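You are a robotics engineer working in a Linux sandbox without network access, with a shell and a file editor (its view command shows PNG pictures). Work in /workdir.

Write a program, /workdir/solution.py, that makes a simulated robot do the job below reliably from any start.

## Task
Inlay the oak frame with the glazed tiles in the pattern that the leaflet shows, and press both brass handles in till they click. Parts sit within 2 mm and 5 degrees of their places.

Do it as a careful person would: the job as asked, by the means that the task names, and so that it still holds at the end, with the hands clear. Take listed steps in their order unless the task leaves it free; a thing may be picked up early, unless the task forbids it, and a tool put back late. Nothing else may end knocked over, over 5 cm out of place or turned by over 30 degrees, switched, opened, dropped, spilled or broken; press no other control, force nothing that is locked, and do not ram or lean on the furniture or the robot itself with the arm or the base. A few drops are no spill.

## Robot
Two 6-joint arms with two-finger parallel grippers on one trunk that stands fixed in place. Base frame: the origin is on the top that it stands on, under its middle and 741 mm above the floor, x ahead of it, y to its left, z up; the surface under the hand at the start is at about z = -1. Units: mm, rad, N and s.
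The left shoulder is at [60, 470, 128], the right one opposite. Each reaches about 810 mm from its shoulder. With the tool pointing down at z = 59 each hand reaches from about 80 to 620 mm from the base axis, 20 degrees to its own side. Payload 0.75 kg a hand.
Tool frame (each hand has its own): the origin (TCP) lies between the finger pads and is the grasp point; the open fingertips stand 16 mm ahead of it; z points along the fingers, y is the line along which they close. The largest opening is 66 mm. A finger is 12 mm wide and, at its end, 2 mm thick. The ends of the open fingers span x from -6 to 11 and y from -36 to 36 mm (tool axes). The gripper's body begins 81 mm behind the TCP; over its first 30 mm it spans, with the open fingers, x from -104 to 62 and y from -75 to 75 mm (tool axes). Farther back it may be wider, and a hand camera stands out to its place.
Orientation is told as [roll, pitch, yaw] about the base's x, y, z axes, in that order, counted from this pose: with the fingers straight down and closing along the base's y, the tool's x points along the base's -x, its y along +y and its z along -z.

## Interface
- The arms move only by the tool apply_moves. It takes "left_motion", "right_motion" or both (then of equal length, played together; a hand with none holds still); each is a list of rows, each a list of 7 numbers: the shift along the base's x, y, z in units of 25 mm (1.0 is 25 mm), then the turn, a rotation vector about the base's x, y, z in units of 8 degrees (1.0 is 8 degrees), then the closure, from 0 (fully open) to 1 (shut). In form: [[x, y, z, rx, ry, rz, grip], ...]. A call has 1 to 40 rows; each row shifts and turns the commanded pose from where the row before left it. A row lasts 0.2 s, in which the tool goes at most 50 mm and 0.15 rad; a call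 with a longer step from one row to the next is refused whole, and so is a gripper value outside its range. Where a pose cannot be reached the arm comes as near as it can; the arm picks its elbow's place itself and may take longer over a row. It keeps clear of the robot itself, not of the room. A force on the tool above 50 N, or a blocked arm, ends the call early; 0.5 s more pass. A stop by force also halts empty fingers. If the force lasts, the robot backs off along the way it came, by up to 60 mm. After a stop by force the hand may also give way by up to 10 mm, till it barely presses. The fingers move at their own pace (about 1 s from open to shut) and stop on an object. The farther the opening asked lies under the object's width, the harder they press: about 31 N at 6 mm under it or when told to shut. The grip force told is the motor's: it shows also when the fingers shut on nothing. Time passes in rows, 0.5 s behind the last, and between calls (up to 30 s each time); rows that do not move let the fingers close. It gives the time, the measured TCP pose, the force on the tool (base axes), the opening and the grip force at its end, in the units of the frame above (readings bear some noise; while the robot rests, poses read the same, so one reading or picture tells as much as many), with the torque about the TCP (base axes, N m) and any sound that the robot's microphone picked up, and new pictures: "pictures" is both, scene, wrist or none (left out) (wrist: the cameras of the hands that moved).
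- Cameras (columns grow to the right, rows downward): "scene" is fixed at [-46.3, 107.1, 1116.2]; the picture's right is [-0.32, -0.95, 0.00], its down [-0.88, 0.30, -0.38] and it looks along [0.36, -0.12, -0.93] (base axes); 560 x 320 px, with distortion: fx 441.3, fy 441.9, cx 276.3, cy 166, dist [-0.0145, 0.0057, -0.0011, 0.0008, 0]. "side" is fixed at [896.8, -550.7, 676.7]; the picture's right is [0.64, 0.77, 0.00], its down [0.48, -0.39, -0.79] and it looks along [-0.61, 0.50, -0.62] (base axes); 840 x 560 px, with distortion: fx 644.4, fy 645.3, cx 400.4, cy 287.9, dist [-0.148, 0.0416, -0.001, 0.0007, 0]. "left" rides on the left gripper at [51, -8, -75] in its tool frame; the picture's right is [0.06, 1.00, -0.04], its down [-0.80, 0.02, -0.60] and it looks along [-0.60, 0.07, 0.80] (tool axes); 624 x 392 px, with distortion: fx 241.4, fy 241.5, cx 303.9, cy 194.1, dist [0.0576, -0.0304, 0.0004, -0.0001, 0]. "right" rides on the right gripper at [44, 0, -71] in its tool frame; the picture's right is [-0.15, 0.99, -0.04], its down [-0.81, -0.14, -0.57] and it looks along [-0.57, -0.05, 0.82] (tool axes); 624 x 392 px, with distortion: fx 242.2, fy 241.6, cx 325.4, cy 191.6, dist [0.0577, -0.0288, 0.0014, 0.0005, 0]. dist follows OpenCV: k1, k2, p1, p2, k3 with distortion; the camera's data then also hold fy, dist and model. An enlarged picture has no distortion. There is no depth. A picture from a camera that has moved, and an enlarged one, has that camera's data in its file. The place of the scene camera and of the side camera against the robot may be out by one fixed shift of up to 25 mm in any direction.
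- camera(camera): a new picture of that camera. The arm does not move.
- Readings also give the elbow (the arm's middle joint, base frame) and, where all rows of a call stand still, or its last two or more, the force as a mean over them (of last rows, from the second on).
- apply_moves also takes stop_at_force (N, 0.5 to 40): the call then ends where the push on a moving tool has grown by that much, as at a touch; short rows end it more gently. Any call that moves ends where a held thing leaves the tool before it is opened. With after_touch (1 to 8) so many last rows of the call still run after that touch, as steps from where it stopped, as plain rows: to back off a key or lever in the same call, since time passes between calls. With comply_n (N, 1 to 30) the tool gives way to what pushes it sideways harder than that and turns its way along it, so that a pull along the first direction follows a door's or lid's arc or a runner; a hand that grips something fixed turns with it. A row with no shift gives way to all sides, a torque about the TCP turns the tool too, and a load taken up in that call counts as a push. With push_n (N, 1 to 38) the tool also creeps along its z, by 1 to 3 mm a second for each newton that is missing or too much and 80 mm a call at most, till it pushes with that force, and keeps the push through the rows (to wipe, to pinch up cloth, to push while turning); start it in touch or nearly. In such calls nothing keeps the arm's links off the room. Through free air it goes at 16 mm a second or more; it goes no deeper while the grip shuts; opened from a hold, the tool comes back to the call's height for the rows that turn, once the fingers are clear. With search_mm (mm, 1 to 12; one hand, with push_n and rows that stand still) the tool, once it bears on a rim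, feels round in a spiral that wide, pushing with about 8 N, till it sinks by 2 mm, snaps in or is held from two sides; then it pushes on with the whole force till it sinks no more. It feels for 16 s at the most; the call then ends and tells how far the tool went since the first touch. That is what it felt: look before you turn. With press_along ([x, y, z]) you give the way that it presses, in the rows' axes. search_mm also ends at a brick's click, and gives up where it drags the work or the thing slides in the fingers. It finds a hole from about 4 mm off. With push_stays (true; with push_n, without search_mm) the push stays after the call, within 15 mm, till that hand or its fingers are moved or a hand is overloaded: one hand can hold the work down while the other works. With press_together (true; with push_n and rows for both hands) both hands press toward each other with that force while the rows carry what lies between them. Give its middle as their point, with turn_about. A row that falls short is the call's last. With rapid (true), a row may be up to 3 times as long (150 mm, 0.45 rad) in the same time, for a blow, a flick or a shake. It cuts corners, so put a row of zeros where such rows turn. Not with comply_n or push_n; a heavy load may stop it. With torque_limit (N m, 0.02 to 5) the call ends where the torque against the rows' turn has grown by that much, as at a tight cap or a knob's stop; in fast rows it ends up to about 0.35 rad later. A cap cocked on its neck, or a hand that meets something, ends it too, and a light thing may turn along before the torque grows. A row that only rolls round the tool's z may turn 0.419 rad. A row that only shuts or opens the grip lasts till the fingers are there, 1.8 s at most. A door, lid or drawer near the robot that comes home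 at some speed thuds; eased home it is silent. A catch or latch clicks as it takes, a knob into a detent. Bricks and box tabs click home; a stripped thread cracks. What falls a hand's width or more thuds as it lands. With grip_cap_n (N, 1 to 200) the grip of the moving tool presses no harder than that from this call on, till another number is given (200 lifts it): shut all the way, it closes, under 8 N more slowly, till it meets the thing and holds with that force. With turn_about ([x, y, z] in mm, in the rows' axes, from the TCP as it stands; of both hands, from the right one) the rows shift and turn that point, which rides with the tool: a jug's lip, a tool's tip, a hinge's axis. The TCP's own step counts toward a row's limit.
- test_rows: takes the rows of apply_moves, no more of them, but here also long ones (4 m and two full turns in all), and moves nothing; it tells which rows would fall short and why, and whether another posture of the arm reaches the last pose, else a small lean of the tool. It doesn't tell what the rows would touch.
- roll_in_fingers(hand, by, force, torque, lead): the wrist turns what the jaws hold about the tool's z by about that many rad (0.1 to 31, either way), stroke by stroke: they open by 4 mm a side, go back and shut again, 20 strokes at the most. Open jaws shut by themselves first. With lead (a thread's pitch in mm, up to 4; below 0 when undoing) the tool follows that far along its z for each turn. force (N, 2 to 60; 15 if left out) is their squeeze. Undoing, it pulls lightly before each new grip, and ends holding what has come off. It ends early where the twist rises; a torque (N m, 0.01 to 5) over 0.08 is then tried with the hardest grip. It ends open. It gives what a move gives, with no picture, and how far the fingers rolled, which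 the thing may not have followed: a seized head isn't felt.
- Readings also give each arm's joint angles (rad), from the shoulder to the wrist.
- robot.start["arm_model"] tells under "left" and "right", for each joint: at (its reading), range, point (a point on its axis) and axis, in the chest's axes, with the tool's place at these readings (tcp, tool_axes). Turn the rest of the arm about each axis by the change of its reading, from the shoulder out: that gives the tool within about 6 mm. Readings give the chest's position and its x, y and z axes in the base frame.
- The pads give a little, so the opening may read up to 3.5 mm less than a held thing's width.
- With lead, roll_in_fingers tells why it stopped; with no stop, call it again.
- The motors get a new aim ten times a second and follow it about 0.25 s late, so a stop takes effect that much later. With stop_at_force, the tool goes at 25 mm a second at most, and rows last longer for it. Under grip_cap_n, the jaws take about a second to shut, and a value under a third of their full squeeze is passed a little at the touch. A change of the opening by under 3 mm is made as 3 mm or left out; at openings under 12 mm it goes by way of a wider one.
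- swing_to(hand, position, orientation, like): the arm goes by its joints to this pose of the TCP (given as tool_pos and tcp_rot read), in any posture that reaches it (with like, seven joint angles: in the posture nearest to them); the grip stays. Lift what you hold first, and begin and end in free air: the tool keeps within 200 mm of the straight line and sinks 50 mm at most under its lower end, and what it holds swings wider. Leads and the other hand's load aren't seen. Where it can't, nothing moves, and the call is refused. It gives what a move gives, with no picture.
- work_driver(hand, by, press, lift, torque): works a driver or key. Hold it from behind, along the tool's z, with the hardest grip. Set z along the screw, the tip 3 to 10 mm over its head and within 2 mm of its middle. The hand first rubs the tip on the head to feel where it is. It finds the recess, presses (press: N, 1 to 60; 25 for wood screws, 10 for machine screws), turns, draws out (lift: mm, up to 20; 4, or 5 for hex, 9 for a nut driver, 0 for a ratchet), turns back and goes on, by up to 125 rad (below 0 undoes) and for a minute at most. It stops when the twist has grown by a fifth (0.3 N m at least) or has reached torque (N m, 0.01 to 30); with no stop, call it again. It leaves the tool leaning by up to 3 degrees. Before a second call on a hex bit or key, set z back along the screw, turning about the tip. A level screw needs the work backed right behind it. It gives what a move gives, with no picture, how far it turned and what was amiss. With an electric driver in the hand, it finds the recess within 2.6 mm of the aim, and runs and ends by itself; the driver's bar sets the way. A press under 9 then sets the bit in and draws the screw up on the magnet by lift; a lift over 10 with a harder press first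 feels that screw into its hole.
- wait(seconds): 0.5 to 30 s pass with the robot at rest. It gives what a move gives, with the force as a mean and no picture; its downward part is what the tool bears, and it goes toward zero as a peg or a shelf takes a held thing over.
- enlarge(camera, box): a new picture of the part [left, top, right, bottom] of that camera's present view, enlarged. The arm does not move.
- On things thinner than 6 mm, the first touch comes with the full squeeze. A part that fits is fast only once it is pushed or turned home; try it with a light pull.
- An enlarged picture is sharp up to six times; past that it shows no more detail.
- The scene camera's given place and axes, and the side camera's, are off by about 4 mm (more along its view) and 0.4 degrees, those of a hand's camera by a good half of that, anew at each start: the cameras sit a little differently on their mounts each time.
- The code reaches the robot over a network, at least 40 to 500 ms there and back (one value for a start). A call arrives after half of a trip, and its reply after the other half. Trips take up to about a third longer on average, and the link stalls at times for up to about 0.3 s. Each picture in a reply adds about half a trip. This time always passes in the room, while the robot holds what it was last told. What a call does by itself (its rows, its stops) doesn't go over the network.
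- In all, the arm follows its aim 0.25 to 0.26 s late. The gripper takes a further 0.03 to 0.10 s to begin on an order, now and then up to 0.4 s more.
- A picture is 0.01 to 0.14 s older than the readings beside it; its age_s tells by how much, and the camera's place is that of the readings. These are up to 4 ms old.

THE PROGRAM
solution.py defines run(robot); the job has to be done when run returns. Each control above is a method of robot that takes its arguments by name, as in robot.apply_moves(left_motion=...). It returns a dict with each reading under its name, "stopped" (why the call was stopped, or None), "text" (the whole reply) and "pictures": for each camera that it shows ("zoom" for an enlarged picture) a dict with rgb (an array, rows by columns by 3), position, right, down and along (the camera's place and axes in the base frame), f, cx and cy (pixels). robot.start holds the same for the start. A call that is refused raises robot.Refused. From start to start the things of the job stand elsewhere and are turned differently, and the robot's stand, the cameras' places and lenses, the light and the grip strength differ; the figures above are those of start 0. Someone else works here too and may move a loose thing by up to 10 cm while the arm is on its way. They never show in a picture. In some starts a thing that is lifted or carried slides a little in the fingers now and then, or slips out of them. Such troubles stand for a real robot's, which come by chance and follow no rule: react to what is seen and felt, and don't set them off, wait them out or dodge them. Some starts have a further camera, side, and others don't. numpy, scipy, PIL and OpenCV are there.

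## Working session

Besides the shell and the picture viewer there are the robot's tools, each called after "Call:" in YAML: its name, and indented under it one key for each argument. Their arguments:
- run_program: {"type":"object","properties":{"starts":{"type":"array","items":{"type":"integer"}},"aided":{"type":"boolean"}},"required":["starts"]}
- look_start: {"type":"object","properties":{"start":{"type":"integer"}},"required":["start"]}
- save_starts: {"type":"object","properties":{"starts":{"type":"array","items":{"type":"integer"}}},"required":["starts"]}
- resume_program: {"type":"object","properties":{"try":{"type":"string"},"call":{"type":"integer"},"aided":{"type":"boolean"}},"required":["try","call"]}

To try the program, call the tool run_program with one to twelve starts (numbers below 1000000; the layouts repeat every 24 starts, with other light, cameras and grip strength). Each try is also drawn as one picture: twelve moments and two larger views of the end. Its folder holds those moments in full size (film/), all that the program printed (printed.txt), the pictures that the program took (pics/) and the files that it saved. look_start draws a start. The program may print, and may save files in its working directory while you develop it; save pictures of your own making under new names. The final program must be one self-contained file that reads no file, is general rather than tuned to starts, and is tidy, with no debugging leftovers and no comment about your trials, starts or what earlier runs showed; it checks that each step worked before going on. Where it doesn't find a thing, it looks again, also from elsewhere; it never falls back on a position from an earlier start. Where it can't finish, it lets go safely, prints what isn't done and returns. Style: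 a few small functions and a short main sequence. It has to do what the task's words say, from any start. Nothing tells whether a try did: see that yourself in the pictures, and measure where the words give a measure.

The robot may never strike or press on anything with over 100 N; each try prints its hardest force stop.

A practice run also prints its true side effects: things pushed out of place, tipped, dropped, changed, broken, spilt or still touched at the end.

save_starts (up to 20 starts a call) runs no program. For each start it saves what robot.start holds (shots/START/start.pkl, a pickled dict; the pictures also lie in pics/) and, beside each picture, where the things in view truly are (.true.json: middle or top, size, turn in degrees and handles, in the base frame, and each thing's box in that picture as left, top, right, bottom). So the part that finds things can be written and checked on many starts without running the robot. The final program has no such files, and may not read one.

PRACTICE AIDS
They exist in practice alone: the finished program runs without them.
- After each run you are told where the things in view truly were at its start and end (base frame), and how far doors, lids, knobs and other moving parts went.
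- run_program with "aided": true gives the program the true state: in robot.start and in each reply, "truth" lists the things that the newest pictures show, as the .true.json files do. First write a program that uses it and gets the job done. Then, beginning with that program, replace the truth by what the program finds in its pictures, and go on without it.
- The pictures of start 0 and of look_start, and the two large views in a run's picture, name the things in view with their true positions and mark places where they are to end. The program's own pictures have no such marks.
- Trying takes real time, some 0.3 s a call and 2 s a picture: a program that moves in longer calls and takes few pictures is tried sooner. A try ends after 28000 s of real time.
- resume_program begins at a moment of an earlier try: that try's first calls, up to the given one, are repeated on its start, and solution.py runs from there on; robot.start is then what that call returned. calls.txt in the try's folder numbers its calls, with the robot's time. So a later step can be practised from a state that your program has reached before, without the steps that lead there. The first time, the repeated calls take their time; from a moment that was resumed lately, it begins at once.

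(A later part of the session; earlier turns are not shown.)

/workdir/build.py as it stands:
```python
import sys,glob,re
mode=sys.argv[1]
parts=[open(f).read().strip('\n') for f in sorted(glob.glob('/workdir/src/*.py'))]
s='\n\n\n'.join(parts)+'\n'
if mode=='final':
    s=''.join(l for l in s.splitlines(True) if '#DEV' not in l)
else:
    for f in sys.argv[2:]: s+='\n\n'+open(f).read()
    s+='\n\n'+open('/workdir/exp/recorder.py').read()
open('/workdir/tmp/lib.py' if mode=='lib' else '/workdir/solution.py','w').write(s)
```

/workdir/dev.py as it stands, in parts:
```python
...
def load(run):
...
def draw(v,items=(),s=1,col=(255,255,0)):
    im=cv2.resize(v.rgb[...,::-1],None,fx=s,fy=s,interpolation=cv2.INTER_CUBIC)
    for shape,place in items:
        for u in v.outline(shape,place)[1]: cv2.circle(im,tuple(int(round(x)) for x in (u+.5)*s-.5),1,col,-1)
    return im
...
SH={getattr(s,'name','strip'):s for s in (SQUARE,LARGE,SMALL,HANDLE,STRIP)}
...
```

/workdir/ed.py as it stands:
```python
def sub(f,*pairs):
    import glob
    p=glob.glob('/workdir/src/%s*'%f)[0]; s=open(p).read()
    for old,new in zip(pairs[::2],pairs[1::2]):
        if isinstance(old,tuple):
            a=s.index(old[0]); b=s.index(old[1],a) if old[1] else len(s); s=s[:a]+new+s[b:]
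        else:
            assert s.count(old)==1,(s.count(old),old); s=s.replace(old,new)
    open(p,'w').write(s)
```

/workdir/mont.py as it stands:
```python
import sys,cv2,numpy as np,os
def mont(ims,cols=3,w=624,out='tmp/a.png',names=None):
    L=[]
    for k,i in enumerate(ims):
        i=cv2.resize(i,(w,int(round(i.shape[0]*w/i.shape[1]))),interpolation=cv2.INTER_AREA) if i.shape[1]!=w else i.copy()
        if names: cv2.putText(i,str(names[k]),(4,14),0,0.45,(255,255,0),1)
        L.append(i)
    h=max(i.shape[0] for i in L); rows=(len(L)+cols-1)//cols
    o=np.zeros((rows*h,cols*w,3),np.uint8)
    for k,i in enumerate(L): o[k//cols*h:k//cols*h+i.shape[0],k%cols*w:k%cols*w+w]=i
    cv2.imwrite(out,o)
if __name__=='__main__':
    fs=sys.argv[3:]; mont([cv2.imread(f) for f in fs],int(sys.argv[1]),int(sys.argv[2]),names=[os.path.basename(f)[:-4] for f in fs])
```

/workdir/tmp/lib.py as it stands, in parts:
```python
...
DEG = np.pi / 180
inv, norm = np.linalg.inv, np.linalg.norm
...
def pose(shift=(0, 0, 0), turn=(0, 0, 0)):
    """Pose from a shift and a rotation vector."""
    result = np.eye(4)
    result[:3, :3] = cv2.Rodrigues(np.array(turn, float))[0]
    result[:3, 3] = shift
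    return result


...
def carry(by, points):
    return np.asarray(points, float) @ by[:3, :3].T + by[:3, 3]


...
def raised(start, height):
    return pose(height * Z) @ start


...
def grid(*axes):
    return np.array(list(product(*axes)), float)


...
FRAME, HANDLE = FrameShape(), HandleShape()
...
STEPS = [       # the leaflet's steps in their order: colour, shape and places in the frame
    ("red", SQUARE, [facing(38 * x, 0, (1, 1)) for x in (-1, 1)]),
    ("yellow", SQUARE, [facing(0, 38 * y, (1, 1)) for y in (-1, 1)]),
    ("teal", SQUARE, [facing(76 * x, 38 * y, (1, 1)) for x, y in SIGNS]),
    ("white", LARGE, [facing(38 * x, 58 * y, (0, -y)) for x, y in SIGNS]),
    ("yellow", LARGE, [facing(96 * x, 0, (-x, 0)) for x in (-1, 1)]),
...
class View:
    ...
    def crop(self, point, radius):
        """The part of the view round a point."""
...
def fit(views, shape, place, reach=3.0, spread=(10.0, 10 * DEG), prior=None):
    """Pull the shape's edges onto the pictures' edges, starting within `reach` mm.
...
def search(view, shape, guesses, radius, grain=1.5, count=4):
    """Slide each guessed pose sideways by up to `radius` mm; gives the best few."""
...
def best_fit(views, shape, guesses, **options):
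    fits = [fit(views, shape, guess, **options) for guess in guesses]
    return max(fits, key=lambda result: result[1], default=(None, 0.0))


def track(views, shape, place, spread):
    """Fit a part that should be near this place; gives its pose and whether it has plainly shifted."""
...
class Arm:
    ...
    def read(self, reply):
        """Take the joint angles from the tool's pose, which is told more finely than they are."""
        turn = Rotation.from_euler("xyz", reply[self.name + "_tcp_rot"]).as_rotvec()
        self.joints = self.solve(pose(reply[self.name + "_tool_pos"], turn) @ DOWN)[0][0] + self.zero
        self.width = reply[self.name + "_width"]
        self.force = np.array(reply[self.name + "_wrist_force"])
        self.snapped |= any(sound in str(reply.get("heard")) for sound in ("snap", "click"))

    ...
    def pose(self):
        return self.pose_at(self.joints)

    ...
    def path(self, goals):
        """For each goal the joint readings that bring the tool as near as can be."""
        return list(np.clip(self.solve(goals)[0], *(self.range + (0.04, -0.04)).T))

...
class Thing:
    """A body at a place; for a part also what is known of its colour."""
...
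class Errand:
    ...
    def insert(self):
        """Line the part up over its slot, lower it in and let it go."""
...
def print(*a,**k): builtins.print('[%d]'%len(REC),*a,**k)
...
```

View /workdir/tmp/a.png

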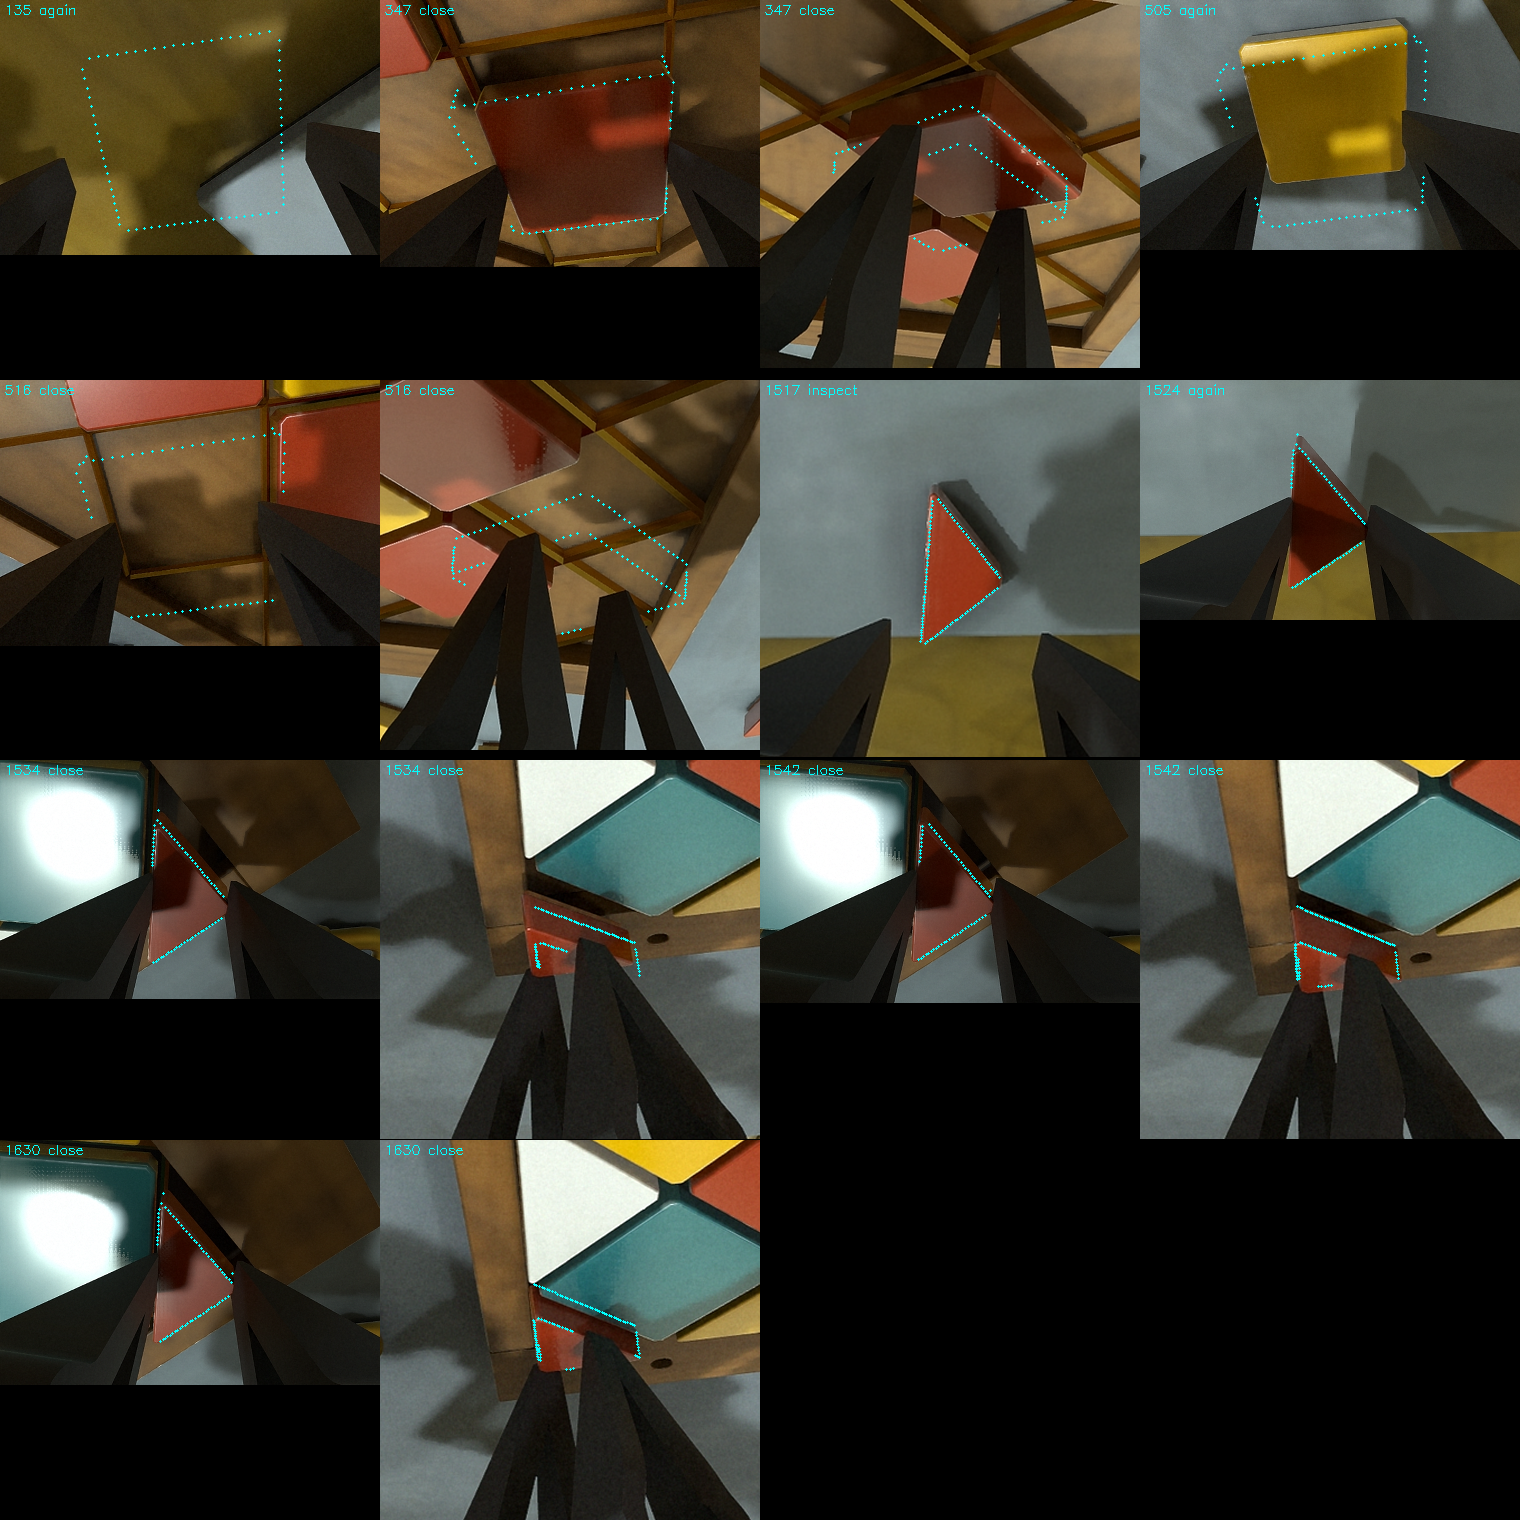

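```bash
cd /workdir && cat > exp/t_trk.py <<'E'
import sys,re,glob,numpy as np
rows=[]
for d in sorted(glob.glob('/workdir/runs/02[1-9]_*')):
    try: L=open(d+'/printed.txt').read().split('\n')
    except: continue
    cur=''
    for i,l in enumerate(L):
        if 'NEXT' in l: cur=re.search(r'NEXT \w+ ([a-z ]+)',l).group(1).strip()
        m=re.match(r'\[(\d+)\] +track ([\d.-]+) ([\d.-]+) \[(.*)\]',l)
        if m and cur!='handle':
            kind='measure' if 'measure' in L[i+1] else 'seat' if 'SEAT' in L[i+1] else 'again' if 'again [' in L[i+1] else 'lost'
            if kind=='again' and 'gripped' in L[i-1]: kind='lifted'
            rows.append((d[14:],int(m.group(1)),cur,kind,float(m.group(2)),float(m.group(3)),np.array(m.group(4).split(),float)))
for kind in ['again','lifted','measure','seat']:
    R=[r for r in rows if r[3]==kind]; f=np.array([r[4] for r in R]); b=np.array([r[5] for r in R])
    print(kind,len(R),np.quantile(f,[.01,.03,.1,.25,.5]).round(2),np.quantile(b-f,[.5,.9,.97,.99]).round(2))
    for r in R:
        if r[4]<0.62 or r[5]-r[4]>0.1: print('   ',r[0],r[1],r[2][:5],r[4],r[5],r[6].round(1).tolist())
E
python3 exp/t_trk.py
```

```text
again 553 [0.37 0.49 0.82 0.94 0.96] [0.   0.1  0.45 0.57]
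    021_start100 411 squar 0.74 0.95 [0.9, -0.6, -1.2, -0.4, -0.6, -0.5]
    021_start101 130 squar 0.65 0.98 [0.9, -0.5, -1.8, 1.4, -2.0, 0.6]
    021_start101 685 large 0.65 0.97 [-0.7, -0.7, 1.4, -0.5, -1.5, 0.1]
    021_start106 147 squar 0.5 0.96 [0.4, 0.1, -2.1, 0.5, 0.3, 0.1]
    021_start108 1069 small 0.77 0.97 [-0.1, 0.5, 0.5, 2.8, -1.0, 2.2]
    021_start108 1090 small 0.27 0.94 [1.8, -0.2, -3.0, 1.3, 1.8, -0.1]
    021_start116 437 squar 0.82 0.93 [0.9, 0.6, 1.5, -0.4, -0.5, 0.2]
    021_start116 715 squar 0.42 0.92 [-0.9, -1.6, -3.6, -0.7, 1.4, 0.1]
    021_start116 1131 small 0.26 0.98 [1.3, 0.1, -4.4, 5.5, -1.2, 0.4]
    021_start116 1402 small 0.41 0.52 [0.5, 0.1, 1.7, -0.6, 3.9, -2.2]
    021_start119 718 large 0.76 0.96 [-1.0, 0.4, 1.8, -2.9, 2.9, -0.2]
    021_start98 220 squar 0.77 0.96 [-0.7, -0.2, 1.9, -0.0, 0.3, 0.0]
    021_start98 358 squar 0.38 0.96 [2.1, -1.6, -7.1, -1.3, -11.3, 1.2]
    021_start98 540 large 0.67 0.85 [0.1, 1.3, 1.8, 0.1, -0.2, -0.0]
    021_start98 577 large 0.24 0.96 [-0.7, 0.5, 2.7, 2.5, -1.4, 0.4]
    022_start101 536 large 0.73 0.93 [-0.3, 0.4, 2.0, -1.2, 1.1, -0.1]
    022_start102 704 squar 0.59 0.95 [-0.2, -0.1, -0.2, -1.0, 0.6, 0.1]
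    022_start102 1196 small 0.56 0.86 [-2.0, -3.3, 4.7, 9.0, -13.1, -1.8]
    022_start103 93 squar 0.5 0.98 [-1.1, -0.1, -0.0, 0.0, 1.9, -0.2]
    022_start107 330 squar 0.48 0.96 [3.7, 1.1, -5.9, 0.9, -11.3, -0.1]
    022_start108 372 squar 0.46 0.96 [0.5, 0.3, -2.8, 1.4, -1.6, 0.7]
    022_start108 1142 small 0.57 0.79 [1.7, -0.1, -7.5, -3.7, 1.9, -3.6]
    022_start110 221 squar 0.7 0.94 [1.1, 1.2, -2.1, 2.2, -1.5, 0.0]
    022_start110 1104 small 0.52 0.97 [0.0, -0.6, 1.6, 1.7, -0.0, -0.3]
    022_start110 1125 small 0.53 0.89 [-1.6, -2.9, 4.6, 10.6, -13.1, -0.5]
    022_start111 118 squar 0.84 0.96 [-0.5, 0.6, 1.7, 1.7, -0.3, 0.5]
    022_start116 366 squar 0.37 0.93 [0.7, 0.5, -4.5, 0.2, -0.6, 0.2]
    022_start116 838 small 0.28 0.98 [1.3, -0.0, -4.7, 5.2, -1.2, 0.0]
    023_start114 93 squar 0.74 0.96 [-0.1, -0.1, -0.8, -1.0, 0.6, -0.1]
    023_start114 404 squar 0.78 0.96 [-0.1, 0.0, -0.7, -0.1, 1.2, -0.1]
    023_start114 921 small 0.86 0.97 [-1.1, 0.1, 1.8, -0.1, 0.4, 0.1]
    023_start117 135 squar 0.83 0.96 [0.6, -0.1, -1.6, -0.9, 0.1, -0.3]
    023_start118 93 squar 0.68 0.99 [0.4, 0.2, -1.9, 2.2, -1.0, 0.3]
    023_start118 625 large 0.81 0.98 [1.3, 2.4, -3.7, 2.2, -3.2, 0.0]
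    023_start123 304 squar 0.71 0.99 [-0.3, -0.5, -2.0, -0.5, 0.4, 0.1]
    023_start123 348 squar 0.58 0.99 [2.3, -2.7, -7.1, 1.2, -10.6, 0.7]
    023_start123 523 large 0.73 0.91 [1.3, -0.2, 0.4, -4.8, -7.6, 0.4]
    023_start132 422 squar 0.65 0.96 [0.2, 0.2, -2.0, 0.0, -0.1, 0.1]
    023_start132 584 large 0.43 0.86 [1.4, 0.4, 2.6, 0.7, -0.4, 0.1]
    023_start132 1042 small 0.36 0.86 [-3.7, 1.3, 16.2, 2.5, -17.0, 11.0]
    023_start132 1241 small 0.48 0.97 [-0.1, 0.1, 3.2, -0.8, -5.5, 0.3]
    023_start132 1583 small 0.5 0.84 [-6.1, -1.0, 14.5, 8.0, -20.7, 8.0]
    023_start132 1675 small 0.5 0.59 [-1.0, -1.9, 3.1, -4.5, -4.9, -1.0]
    023_start134 90 squar 0.71 0.96 [0.6, 0.4, -1.1, 5.0, -4.0, 0.4]
    023_start134 822 small 0.54 0.97 [-0.0, -0.2, 0.6, 3.6, -1.2, 0.0]
    023_start139 676 squar 0.5 0.99 [1.2, 0.0, -2.8, -1.1, -0.4, -0.7]
    023_start139 778 squar 0.37 0.97 [1.7, 0.0, -3.4, -0.4, -0.2, -0.4]
    023_start139 897 large 0.35 0.68 [2.2, 0.7, -3.1, 0.9, 0.9, 0.1]
    023_start139 1367 small 0.53 0.97 [-0.0, 0.1, 1.5, -4.3, -0.5, 0.1]
    023_start139 1387 small 0.79 0.98 [-0.3, -2.5, -3.8, 0.3, -0.2, 0.1]
    023_start140 376 squar 0.4 0.95 [0.6, 0.7, -4.0, -0.3, -0.8, 0.0]
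    023_start140 412 squar 0.44 0.94 [0.1, -0.9, -3.7, 0.8, -0.3, -0.1]
    023_start140 463 squar 0.8 0.99 [0.4, 0.1, 1.4, -0.3, -0.5, -0.1]
    023_start143 697 large 0.68 0.96 [-1.0, 0.2, 1.7, -3.9, 3.7, -0.4]
lifted 535 [0.38 0.52 0.79 0.91 0.95] [0.   0.09 0.34 0.55]
    021_start108 511 squar 0.69 0.97 [0.8, 0.1, -1.4, 0.2, -0.3, 0.5]
    021_start108 1074 small 0.49 0.97 [-0.8, -2.0, 1.0, 3.6, -10.3, 0.3]
    021_start108 1096 small 0.58 0.98 [-4.9, 0.3, 2.4, -0.7, -2.1, 0.7]
    021_start108 1167 small 0.66 0.96 [-0.6, 1.9, 2.4, 0.9, -3.0, 0.1]
    021_start116 782 large 0.49 0.67 [-0.7, -0.0, -0.3, 3.1, 4.2, -0.4]
    021_start116 1015 large 0.79 0.92 [-1.0, -0.4, 0.6, -6.2, 2.0, -0.9]
    021_start116 1143 small 0.79 0.96 [0.0, -0.0, -0.4, 0.3, -1.8, 0.5]
    021_start119 564 large 0.61 0.59 [-0.0, 0.1, 0.5, -0.5, 0.2, -0.0]
    021_start119 724 large 0.84 0.95 [-0.9, 0.1, 0.9, -4.2, 4.5, -1.0]
    021_start98 225 squar 0.7 0.98 [0.2, 0.0, 0.5, -1.0, -1.1, -0.3]
    022_start101 1025 small 0.14 0.96 [0.5, -0.3, 2.2, 2.2, -0.5, -0.1]
    022_start102 801 squar 0.49 0.6 [-0.1, 1.0, -3.1, -0.2, 3.3, 1.1]
    022_start102 1164 small 0.38 0.97 [-2.0, 0.3, -1.0, -0.4, 1.3, -0.3]
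    022_start102 1559 small 0.67 0.96 [-0.8, -0.9, 1.6, 4.3, -5.0, -0.8]
    022_start102 1576 small 0.08 0.9 [-0.2, -0.5, 1.6, 3.6, -3.6, -1.6]
    022_start102 1602 small 0.61 0.91 [1.0, -0.4, -2.3, 11.5, -11.5, -2.5]
    022_start103 796 large 0.59 0.69 [0.1, -0.6, -0.5, -0.3, -1.2, 0.1]
    022_start103 1045 small 0.56 0.94 [1.9, 0.5, -0.4, 6.2, -4.3, 0.1]
    022_start103 1091 small 0.62 0.96 [0.4, 4.0, 2.2, 2.3, 0.8, 0.8]
    022_start108 938 small 0.39 0.96 [-0.4, -2.3, 1.7, 0.7, -2.9, -0.5]
    022_start108 1148 small 0.52 0.86 [-3.2, -0.3, 8.3, 2.5, -10.0, 5.0]
    022_start108 1312 small 0.82 0.92 [-1.1, -3.8, 2.8, -2.5, 0.8, -0.8]
    022_start110 208 squar 0.46 0.71 [1.3, -0.6, -0.3, 0.8, -0.8, 1.1]
    022_start110 1301 small 0.5 0.9 [-1.1, -2.1, 0.6, 3.6, -2.6, -2.8]
    022_start110 1428 small 0.31 0.89 [-2.5, -3.4, 5.3, 10.8, -10.2, -1.9]
    022_start112 151 squar 0.76 0.94 [-0.0, 0.1, -0.5, 0.2, 1.2, 0.1]
    022_start112 768 large 0.8 0.97 [1.1, -1.3, -1.8, -0.5, -0.4, 0.2]
    022_start113 410 squar 0.14 0.98 [-0.0, 0.2, -10.9, 1.4, -0.6, -0.3]
    022_start113 948 small 0.81 0.94 [-0.9, -0.7, -0.3, -2.2, 1.7, -1.3]
    022_start116 163 squar 0.84 0.98 [0.5, -0.4, -1.2, -0.2, -0.5, -0.0]
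    022_start116 297 squar 0.74 0.95 [0.7, 0.7, -1.1, 2.1, -0.5, 0.2]
    022_start116 470 large 0.52 0.69 [-0.6, -0.5, -0.8, 2.1, 3.3, -0.3]
    023_start114 566 large 0.82 0.92 [-0.6, -0.0, 0.5, -3.6, 1.4, -0.6]
    023_start117 144 squar 0.46 0.98 [1.4, -0.2, -2.1, -1.2, -1.3, -0.4]
    023_start118 631 large 0.64 0.95 [-0.4, 1.7, -2.6, 4.4, 5.3, 0.5]
    023_start132 1680 small 0.61 0.95 [-0.5, -0.0, 2.8, 1.8, -5.9, 0.8]
    023_start134 139 squar 0.54 0.61 [-0.5, -0.3, 1.8, -1.8, 0.4, -0.4]
    023_start134 762 large 0.77 0.98 [0.6, 0.6, -0.0, 2.8, -3.9, -0.7]
    023_start134 827 small 0.62 0.97 [-0.4, -0.0, 1.6, -0.3, -0.4, -0.8]
    023_start139 505 squar 0.37 0.48 [-0.8, -3.7, -2.7, 1.1, 13.1, 1.7]
    023_start139 1392 small 0.55 0.98 [-1.7, -2.0, -4.8, 1.7, 2.0, -0.7]
    023_start139 1673 small 0.6 0.96 [0.6, -0.6, -2.0, -1.8, 0.9, -0.5]
    023_start140 139 squar 0.47 0.96 [0.5, -0.5, -1.3, -0.4, -0.6, 0.0]
    023_start140 310 squar 0.79 0.98 [0.7, 0.4, -0.5, 0.8, -2.7, -0.2]
    023_start140 519 large 0.48 0.66 [-0.5, -0.8, -1.0, 1.4, 2.0, -0.1]
    023_start140 560 large 0.69 0.81 [0.2, -0.3, -0.1, -2.1, -2.1, 0.1]
    023_start143 524 large 0.52 0.51 [-0.1, -0.0, 0.1, -0.6, 0.9, -0.0]
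    023_start143 614 large 0.55 0.57 [0.0, 0.0, -0.1, -0.4, -0.1, 0.1]
    023_start143 920 small 0.79 0.95 [-0.4, 0.5, 2.1, 1.2, -1.9, -0.3]
    023_start143 1046 small 0.83 0.96 [-0.8, -0.5, 3.7, 4.9, -4.7, 0.6]
measure 1293 [0.35 0.53 0.75 0.87 0.94] [0.   0.11 0.25 0.52]
    021_start100 109 squar 0.83 0.95 [0.1, 0.3, -0.3, 1.6, -0.0, 0.4]
    021_start100 125 squar 0.78 0.93 [0.0, 0.3, -0.2, 1.4, -0.1, 0.4]
    021_start100 192 squar 0.55 0.5 [0.2, 0.3, -1.5, -3.5, 0.5, 0.9]
    021_start100 207 squar 0.48 0.62 [0.5, 1.8, -3.3, 0.1, -1.2, 0.6]
    021_start100 212 squar 0.53 0.57 [0.5, 1.9, -3.4, 0.2, -1.1, 0.6]
    021_start101 144 squar 0.8 0.93 [0.2, 0.2, -0.5, 2.0, -0.7, 0.3]
    021_start101 152 squar 0.68 0.91 [0.1, 0.1, -0.1, 2.1, -0.8, 0.4]
    021_start101 223 squar 0.86 0.97 [-0.0, -0.1, 0.1, 0.4, -0.4, -0.1]
    021_start101 671 large 0.63 0.77 [-0.0, 0.2, -0.2, -0.7, 1.1, -1.0]
    021_start101 702 large 0.69 0.9 [-0.3, -0.1, -0.3, -1.4, -1.0, 0.9]
    021_start101 721 large 0.84 0.96 [0.0, -0.1, -0.1, 0.1, 0.2, -0.4]
    021_start101 867 small 0.79 0.93 [0.3, -2.5, -2.4, -6.5, 3.8, -1.7]
    021_start101 872 small 0.76 0.91 [0.5, -2.2, -2.5, -6.2, 3.3, -1.5]
    021_start101 878 small 0.83 0.96 [0.7, -0.1, -0.7, -0.3, -0.9, -0.9]
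    021_start106 564 large 0.86 0.97 [0.1, 0.1, -0.2, 0.3, -0.4, 0.1]
    021_start106 581 large 0.76 0.96 [0.1, 0.1, -0.2, 0.3, -0.4, 0.1]
    021_start106 749 large 0.13 0.87 [-1.6, 0.0, -3.4, -1.7, 0.7, -0.0]
    021_start106 798 small 0.54 0.97 [0.3, 0.2, -0.8, -0.1, -0.1, 0.4]
    021_start108 164 squar 0.84 0.95 [0.1, -0.0, -0.4, 1.2, -0.8, 0.1]
    021_start108 523 squar 0.28 0.47 [-2.1, 0.6, -2.9, -0.8, -6.1, -6.6]
    021_start108 532 squar 0.39 0.42 [0.2, -2.6, -0.2, -3.1, -7.0, -5.1]
    021_start108 699 large 0.63 0.97 [-0.8, -0.3, -0.8, 0.7, 5.1, -0.4]
    021_start108 938 small 0.66 0.93 [0.7, -1.2, -2.1, -3.8, -0.5, -0.9]
    021_start108 1127 small 0.71 0.91 [0.6, 1.2, -0.7, 1.9, 2.5, 0.7]
    021_start108 1210 small 0.57 0.95 [3.1, -0.3, -2.5, 1.0, -12.8, 1.4]
    021_start119 485 large 0.73 0.96 [-0.5, 0.2, -0.3, 0.2, 2.9, -0.3]
    021_start119 574 large 0.5 0.79 [0.1, -0.1, -0.1, 0.4, 0.0, 0.5]
    021_start119 591 large 0.81 0.95 [0.1, 0.1, 0.0, 0.0, -0.4, -0.3]
    021_start119 830 small 0.5 0.9 [-0.5, -0.9, 1.4, -1.9, -0.8, -1.2]
    021_start119 882 small 0.8 0.96 [0.2, 0.3, 1.1, -0.2, -0.3, 0.3]
    021_start98 240 squar 0.81 0.92 [-0.3, 0.2, 0.5, 1.3, 0.9, 0.9]
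    021_start98 398 squar 0.83 0.98 [-0.2, 0.2, 0.4, 0.7, 1.4, -0.8]
    021_start98 415 squar 0.83 0.99 [-0.2, 0.2, 0.4, 0.7, 1.5, -0.9]
    021_start98 592 large 0.71 0.91 [-0.2, 0.3, 0.3, 1.8, 2.0, -0.5]
    021_start98 966 small 0.68 0.94 [0.4, 0.4, 1.7, -0.0, 1.3, 0.8]
    022_start101 462 squar 0.69 0.99 [-0.0, 0.4, -0.7, 3.3, 0.3, 0.5]
    022_start101 657 large 0.88 0.99 [-0.1, 0.1, -0.0, -0.2, 1.1, -0.6]
    022_start101 704 large 0.85 0.96 [-0.2, -0.2, -0.1, -0.6, 0.1, 0.1]
    022_start101 710 large 0.79 0.95 [-0.1, -0.2, -0.1, -0.6, 0.1, -0.1]
    022_start101 965 small 0.78 0.95 [0.3, -2.5, -2.4, -6.5, 3.7, -1.5]
    022_start101 971 small 0.71 0.95 [0.3, -2.4, -2.4, -6.3, 3.7, -1.6]
    022_start101 1033 small 0.77 0.92 [-0.8, 2.4, -1.2, 5.7, 6.1, 1.8]
    022_start102 811 squar 0.36 0.54 [-2.0, 1.1, -1.2, -0.3, 3.4, 1.0]
    022_start102 826 squar 0.39 0.59 [0.2, 1.9, -2.2, 2.3, -4.2, 4.4]
    022_start102 903 large 0.75 0.88 [0.0, -0.2, -0.0, 0.1, -0.5, -0.7]
    022_start102 946 large 0.19 0.97 [0.7, 0.5, -3.6, -3.0, -2.4, 0.0]
    022_start102 1001 large 0.22 0.98 [0.5, 0.5, -4.0, 0.5, -0.2, 0.4]
    022_start102 1659 small 0.83 0.95 [-0.4, 0.1, -0.2, 0.7, 0.6, -1.0]
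    022_start102 1715 squar 0.35 0.96 [0.2, 0.7, -3.3, 1.0, -0.7, 0.2]
    022_start103 179 squar 0.31 0.93 [0.0, 0.7, -2.9, -0.6, 0.6, -0.2]
    022_start103 280 squar 0.29 0.88 [-0.1, 0.2, -1.9, 1.6, 2.2, 0.1]
    022_start103 372 squar 0.82 0.99 [-0.1, -0.2, -0.1, -0.5, 1.5, -0.6]
    022_start103 377 squar 0.86 0.98 [-0.1, -0.2, -0.1, -0.5, 1.4, -0.7]
    022_start103 393 squar 0.82 0.99 [-0.1, -0.2, -0.1, -0.5, 1.5, -0.5]
    022_start103 483 squar 0.23 0.99 [0.1, 0.4, -4.4, 2.5, 2.7, 0.3]
    022_start103 755 large 0.11 0.85 [0.0, -0.3, -2.8, 0.1, -0.2, -0.3]
    022_start103 922 large 0.33 0.98 [-0.9, 0.0, -2.2, -0.7, 0.1, 0.1]
    022_start103 1100 small 0.59 0.85 [4.0, -3.1, -2.3, -1.6, -1.9, -1.4]
    022_start107 615 large 0.82 0.97 [0.1, 0.1, -0.1, -0.3, -0.7, 0.5]
    022_start107 660 large 0.83 0.98 [0.0, 0.3, -0.1, -0.1, 0.4, -0.7]
    022_start107 701 large 0.76 0.93 [-0.1, -0.0, -0.4, 0.5, 0.0, 0.4]
    022_start107 717 large 0.79 0.95 [-0.0, 0.0, -0.4, 0.5, -0.0, 0.4]
    022_start107 798 large 0.15 0.98 [-0.4, -0.3, -3.3, -0.8, -0.6, 0.3]
    022_start108 639 large 0.79 0.91 [-0.1, 0.2, 0.0, -0.2, 0.9, -0.5]
    022_start108 712 large 0.74 0.91 [-0.8, -0.1, -0.1, 1.1, 4.8, -0.4]
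    022_start108 719 large 0.65 0.96 [-0.7, -0.4, -0.5, 0.8, 4.7, -0.3]
    022_start108 823 large 0.8 0.96 [0.1, 0.6, 0.1, 2.3, 0.1, 0.1]
    022_start108 863 small 0.73 0.94 [0.7, -1.2, -1.8, -3.9, -0.6, -0.4]
    022_start108 979 small 0.3 0.81 [-3.8, -5.6, 1.6, -4.1, 1.4, -5.7]
    022_start108 1102 small 0.52 0.73 [0.1, -1.1, 0.5, 2.4, -0.9, 1.0]
    022_start108 1341 small 0.78 0.89 [0.2, 0.2, -0.0, 3.1, 1.3, 1.3]
    022_start110 235 squar 0.69 0.81 [-0.1, -0.5, 0.3, -2.4, 0.2, -0.1]
    022_start110 244 squar 0.71 0.82 [0.1, -0.3, -0.0, -1.7, -0.1, 0.1]
    022_start110 255 squar 0.74 0.86 [-0.0, -0.4, 0.1, -2.1, -0.1, 0.1]
    022_start110 658 large 0.36 0.91 [0.3, 0.6, -0.8, 0.1, -0.9, 0.5]
    022_start110 1462 small 0.73 0.96 [0.0, -0.1, -0.6, 1.5, -1.0, -0.2]
    022_start110 1483 small 0.73 0.91 [-0.1, -0.9, -1.0, -0.8, 1.0, 0.1]
    022_start111 171 squar 0.78 0.91 [0.4, 0.4, -0.5, 1.2, -1.9, 0.1]
    022_start111 178 squar 0.76 0.91 [0.4, 0.3, -0.5, 0.9, -2.0, 0.3]
    022_start111 680 large 0.6 0.82 [-0.2, 0.4, -0.0, 2.2, -2.4, 0.1]
    022_start111 744 small 0.55 0.91 [-1.0, 2.8, -2.5, 3.9, 0.7, -1.5]
    022_start112 320 squar 0.85 0.97 [0.0, -0.2, -0.2, -1.9, -0.1, 0.1]
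    022_start112 326 squar 0.82 0.92 [-0.0, -0.2, -0.0, -1.8, -0.2, -0.0]
    022_start112 514 large 0.68 0.8 [0.1, -0.2, -0.1, 0.4, 0.1, 0.8]
    022_start112 617 large 0.78 0.89 [0.2, 0.2, -0.1, -0.4, -1.1, 0.7]
    022_start112 632 large 0.41 0.59 [0.8, 0.4, -0.9, 4.0, 1.7, 2.5]
    022_start112 680 large 0.5 0.75 [-0.4, -0.4, -0.3, 1.0, 0.4, 1.1]
    022_start112 725 large 0.5 0.95 [-1.6, 0.7, -1.5, 5.6, 5.2, -0.6]
    022_start113 222 squar 0.39 0.91 [-0.2, -0.1, -1.9, -1.1, 2.0, 0.5]
    022_start113 662 large 0.8 0.92 [0.0, 0.1, 0.0, 0.6, -0.3, 0.1]
    022_start113 924 small 0.82 0.95 [1.1, 1.6, -1.2, 3.1, -2.8, 1.4]
    022_start116 306 squar 0.88 0.99 [-0.2, -0.1, 0.2, -0.1, 0.8, 0.2]
    022_start116 518 large 0.56 0.65 [0.1, 0.0, -0.1, 0.2, -0.1, -0.5]
    022_start116 524 large 0.56 0.65 [0.1, 0.2, -0.1, 0.6, 0.1, -0.7]
    022_start116 539 large 0.61 0.72 [0.1, 0.2, -0.0, 0.6, 0.4, -0.6]
    022_start116 818 small 0.74 0.95 [-0.1, -0.1, -1.0, 1.4, 1.2, 0.2]
    022_start116 926 small 0.62 0.97 [0.7, -1.9, -2.7, -3.4, 2.5, -1.0]
    023_start114 576 large 0.74 0.96 [0.2, 0.1, -0.0, 0.8, -0.4, 0.1]
    023_start114 624 large 0.85 0.99 [0.0, 0.0, -0.2, -0.7, -0.4, 0.4]
    023_start114 669 large 0.74 0.95 [-0.1, 0.1, -0.2, -0.5, -0.0, -0.4]
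    023_start114 833 small 0.67 0.87 [-0.6, -0.5, -0.6, -2.9, 4.6, -1.3]
    023_start114 839 small 0.73 0.9 [-0.7, -0.4, -0.0, -3.3, 4.9, -1.6]
    023_start114 846 small 0.71 0.83 [-0.6, -0.4, -0.2, -3.6, 5.0, -1.7]
    023_start114 855 small 0.72 0.87 [-0.2, -0.9, -0.6, -4.6, 2.6, -0.9]
    023_start114 889 small 0.65 0.92 [-0.2, 2.3, -1.0, 5.4, 3.1, 1.9]
    023_start114 936 small 0.74 0.89 [0.1, -0.5, -0.2, -1.2, -1.9, 1.7]
    023_start114 941 small 0.74 0.89 [0.1, -0.5, 0.4, 0.2, -2.5, 1.9]
    023_start117 1053 small 0.76 0.94 [-0.6, 0.2, -0.4, 3.0, 1.4, 0.1]
    023_start117 1158 small 0.76 0.94 [-1.3, 1.2, -1.8, 2.0, 3.4, -0.0]
    023_start118 646 large 0.67 0.93 [0.2, 0.7, 0.3, 5.2, -2.4, 1.0]
    023_start118 731 small 0.59 0.83 [-0.4, 1.6, -1.8, 4.9, 5.3, -0.5]
    023_start118 737 small 0.7 0.84 [0.6, -0.0, 0.2, -1.4, -2.0, 0.8]
    023_start118 861 small 0.73 0.94 [0.0, -2.2, -2.4, -6.4, 4.9, -1.5]
    023_start126 446 large 0.74 0.85 [0.0, -0.1, -0.1, 0.3, -0.6, -0.5]
    023_start126 660 large 0.79 0.92 [-0.2, -0.2, -0.2, -0.6, -0.0, 0.3]
    023_start126 700 small 0.54 0.74 [0.8, 0.9, -2.3, 1.5, 1.7, 1.0]
    023_start132 161 squar 0.85 0.96 [0.3, -0.1, -0.5, 1.0, -1.8, -0.1]
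    023_start132 171 squar 0.82 0.94 [0.3, -0.1, -0.4, 0.8, -1.9, -0.1]
    023_start132 562 large 0.81 0.96 [0.1, 0.0, -0.1, -0.3, -0.6, 0.5]
    023_start132 613 large 0.39 0.91 [0.3, -0.7, -1.1, -0.4, -0.7, -0.4]
    023_start132 710 large 0.69 0.86 [-0.9, 0.1, -0.6, 0.6, 5.3, -0.6]
    023_start132 726 large 0.56 0.89 [-0.7, -0.3, -0.8, 0.6, 5.1, -0.3]
    023_start132 956 small 0.6 0.96 [1.0, -1.2, -2.4, -3.2, -0.5, -0.9]
    023_start134 150 squar 0.39 0.91 [1.8, 1.5, -0.2, -5.9, 3.9, -0.6]
    023_start134 550 large 0.71 0.82 [-0.0, -0.2, -0.1, 0.3, 0.3, 0.7]
    023_start134 773 large 0.63 0.9 [0.5, -0.6, -0.6, -3.4, -2.8, 0.3]
    023_start134 941 small 0.82 0.94 [0.3, -1.6, -1.7, -4.2, 2.6, -1.2]
    023_start139 213 squar 0.19 0.5 [-2.5, -4.6, 1.6, -4.3, 8.3, 2.1]
    023_start139 218 squar 0.44 0.48 [0.0, -0.5, 0.3, -1.4, -1.8, -1.6]
    023_start139 235 squar 0.47 0.51 [0.0, -0.6, 0.2, -1.1, -1.7, -1.8]
    023_start139 251 squar 0.48 0.51 [-0.0, -0.4, 0.0, -1.0, -1.6, -1.5]
    023_start139 267 squar 0.48 0.47 [0.0, -0.5, 0.2, -1.1, -1.0, -1.3]
    023_start139 283 squar 0.5 0.55 [-0.0, -0.3, -0.0, -0.7, -0.9, -1.4]
    023_start139 299 squar 0.48 0.47 [0.1, -0.1, -0.1, -0.2, -0.8, -1.1]
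    023_start139 315 squar 0.51 0.54 [-0.0, -0.1, -0.2, -0.1, -0.3, -0.9]
    023_start139 331 squar 0.49 0.47 [-0.0, -0.2, -0.1, -0.2, -0.2, -1.0]
    023_start139 347 squar 0.53 0.51 [0.1, -0.3, -0.0, -0.5, -0.2, -0.7]
    023_start139 862 large 0.29 0.99 [-0.6, -0.6, -4.9, 2.8, 1.2, 3.4]
    023_start139 913 large 0.67 0.98 [0.0, 1.0, -0.7, 2.4, -1.6, -0.5]
    023_start139 1410 small 0.77 0.95 [0.5, 0.4, 1.1, -1.7, -1.0, 0.5]
    023_start139 1441 small 0.43 0.95 [0.2, 0.9, -3.2, 1.8, -0.8, -0.6]
    023_start139 1534 small 0.52 0.64 [2.2, -1.5, -4.3, -0.4, 0.3, -0.2]
    023_start139 1542 small 0.57 0.77 [1.9, -2.1, -4.6, -2.2, 2.2, -0.9]
    023_start139 1598 small 0.62 0.81 [2.3, -2.0, -5.2, -2.4, -0.1, 0.2]
    023_start139 1614 small 0.72 0.88 [2.9, -1.4, -4.9, 1.2, -1.6, 0.2]
    023_start139 1630 small 0.66 0.94 [2.2, -1.7, -4.0, 1.3, -0.1, 0.9]
    023_start139 1682 small 0.55 0.84 [1.2, -0.5, -1.9, 0.1, 0.5, 0.1]
    023_start140 153 squar 0.87 0.98 [-0.0, 0.2, 0.4, 1.3, 0.3, 0.0]
    023_start140 319 squar 0.79 0.98 [0.3, -0.2, -0.2, -0.1, -1.9, -0.5]
    023_start140 328 squar 0.82 0.98 [0.4, -0.2, -0.2, 0.0, -2.0, -0.4]
    023_start140 575 large 0.81 0.92 [-0.0, -0.1, -0.0, 0.2, -0.3, -0.4]
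    023_start140 626 large 0.48 0.73 [0.2, -0.5, -2.3, 0.6, 1.0, -0.3]
    023_start140 639 large 0.83 0.98 [-0.1, 0.1, 0.2, 0.6, 0.7, 0.2]
    023_start143 533 large 0.63 0.75 [0.1, 0.0, -0.1, 0.4, -0.0, 0.5]
    023_start143 716 large 0.65 0.86 [0.3, 0.9, -0.8, 5.9, 1.7, 0.8]
    023_start143 1089 small 0.74 0.92 [0.6, 0.2, -0.4, 1.2, -2.6, 0.5]
seat 498 [0.6  0.8  0.92 0.96 0.98] [0.   0.01 0.03 0.14]
    021_start100 221 squar 0.45 0.58 [-0.6, 0.2, -1.1, -0.0, 2.1, 0.4]
    021_start108 1261 small 0.6 0.96 [0.7, -0.5, -1.2, -4.6, -0.9, -0.6]
    022_start102 839 squar 0.49 0.95 [1.9, 1.8, 0.5, 2.7, -3.2, 0.1]
    022_start108 773 large 0.84 0.97 [-0.0, 0.1, -0.1, 0.3, 0.2, 0.0]
    022_start110 1244 small 0.8 0.98 [-0.3, 0.5, -0.6, 2.5, 1.7, 0.3]
    022_start112 296 squar 0.6 0.61 [0.0, 0.0, -0.0, 0.1, -0.0, -0.0]
    022_start116 1405 large 0.82 0.99 [0.4, -0.5, -0.7, -2.4, -2.6, 0.3]
    023_start126 748 small 0.49 0.71 [-1.2, 2.4, 1.9, 10.3, 0.8, -1.0]
    023_start126 867 small 0.83 0.97 [-0.0, -0.7, 0.3, 0.4, 0.4, 0.5]
    023_start132 1140 small 0.41 0.55 [-0.7, 2.0, 3.7, 7.0, -0.2, 0.2]
```

```bash
cd /workdir && python3 - <<'E'
from ed import sub
sub('20', ('    if max(found, better) < 0.7 and shape is HANDLE','    print(\'      track'), '''    if max(found, better) < 0.75:
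        guesses = [raised(place, -drop) for drop in (0, 4, 8)]
        if shape is HANDLE:
            guesses += [place @ pose(spot, turn) @ pose(-spot)
                        for spot, turn in product(grid((-35, 35), [0], [14]), 10 * DEG * np.array([X, -X, Z, -Z]))]
        free, _ = best_fit(views, shape, guesses, reach=6, spread=(5, 10 * DEG))
        free, better = fit(views, shape, free, 3, (5, 10 * DEG))
''', '(0.04 if shape is HANDLE else 0.2)', '(0.04 if shape is HANDLE else 0.2 / len(views))')
E
cat > exp/t_slid.py <<'E'
import sys,re; sys.path.insert(0,'/workdir')
from dev import *
ims=[];names=[]
for run,call in [('023_start139',213),('021_start100',192),('021_start108',523),('022_start102',811),('022_start112',632),('023_start126',748),('023_start132',1140),('023_start139',1534),('022_start116',518),('023_start126',700),('022_start112',296),('023_start140',626)]:
    st,rec,K,view=load(run)
    I=[i for i,k in enumerate(K) if k['tag']=='close' and k['call']==call]; vs=[view(K[i]) for i in I]; w=K[I[0]-1]; sh=SH[K[I[0]]['shape']]
    slots=[(s,p) for _,s,ps in STEPS for p in ps]
    for v in vs: v.blockers=[Thing(FRAME,w['nominal'])]+[Thing(s,w['nominal']@p) for (s,p),f in zip(slots,w['filled']) if f]
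    o=K[I[0]-2]; prior=o['nominal']@inv(o['frame'])@K[I[0]]['part']
    print(run,call,end='')
    try: pl,_=track(vs,sh,prior,sh.play)
    except Trouble: pl=prior
    for v in vs:
        c=v.crop(carry(pl,sh.middle),48); ims.append(draw(c,[(sh,pl)],250/c.size[0])[:250]); names.append('%s %d'%(run[-3:],call))
mont(ims,6,250,names=names)
E
OMP_NUM_THREADS=1 python3 exp/t_slid.py
```

```text
023_start139 213      track 0.22 0.84 [ 0.7  0.8 -6.5 -1.3  1.6  0.5]
021_start100 192      track 0.57 0.46 [ 0.4  1.6 -3.1  0.4 -1.   0. ]
021_start108 523      track 0.39 0.98 [-0.1 -0.  -5.   4.3  3.7 -0.5]
022_start102 811      track 0.38 0.48 [-2.1  1.1 -1.1 -0.   4.   1.2]
022_start112 632      track 0.85 0.59 [ 0.4 -0.   0.3  4.6  2.2  3.1]
023_start126 748      track 0.25 0.6 [ 1.   8.   3.7 14.8  0.3  1.9]
023_start132 1140      track 0.22 0.54 [ 0.1 -1.7 -5.6 -5.3  3.2  0. ]
023_start139 1534      track 0.52 0.82 [ 1.3 -2.5 -5.3 -4.4  3.7  0.4]
022_start116 518      track 0.64 0.63 [-0.  -0.1 -0.1  0.3 -0.1 -0.6]
023_start126 700      track 0.66 0.83 [ 0.2  0.4 -1.2 -0.4  2.3 -0.4]
022_start112 296      track 0.81 0.81 [ 0.1  0.2 -0.2  0.8 -0.3 -0.3]
023_start140 626      track 0.46 0.73 [ 0.2 -0.5 -2.3  0.9  1.3 -0.4]
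```

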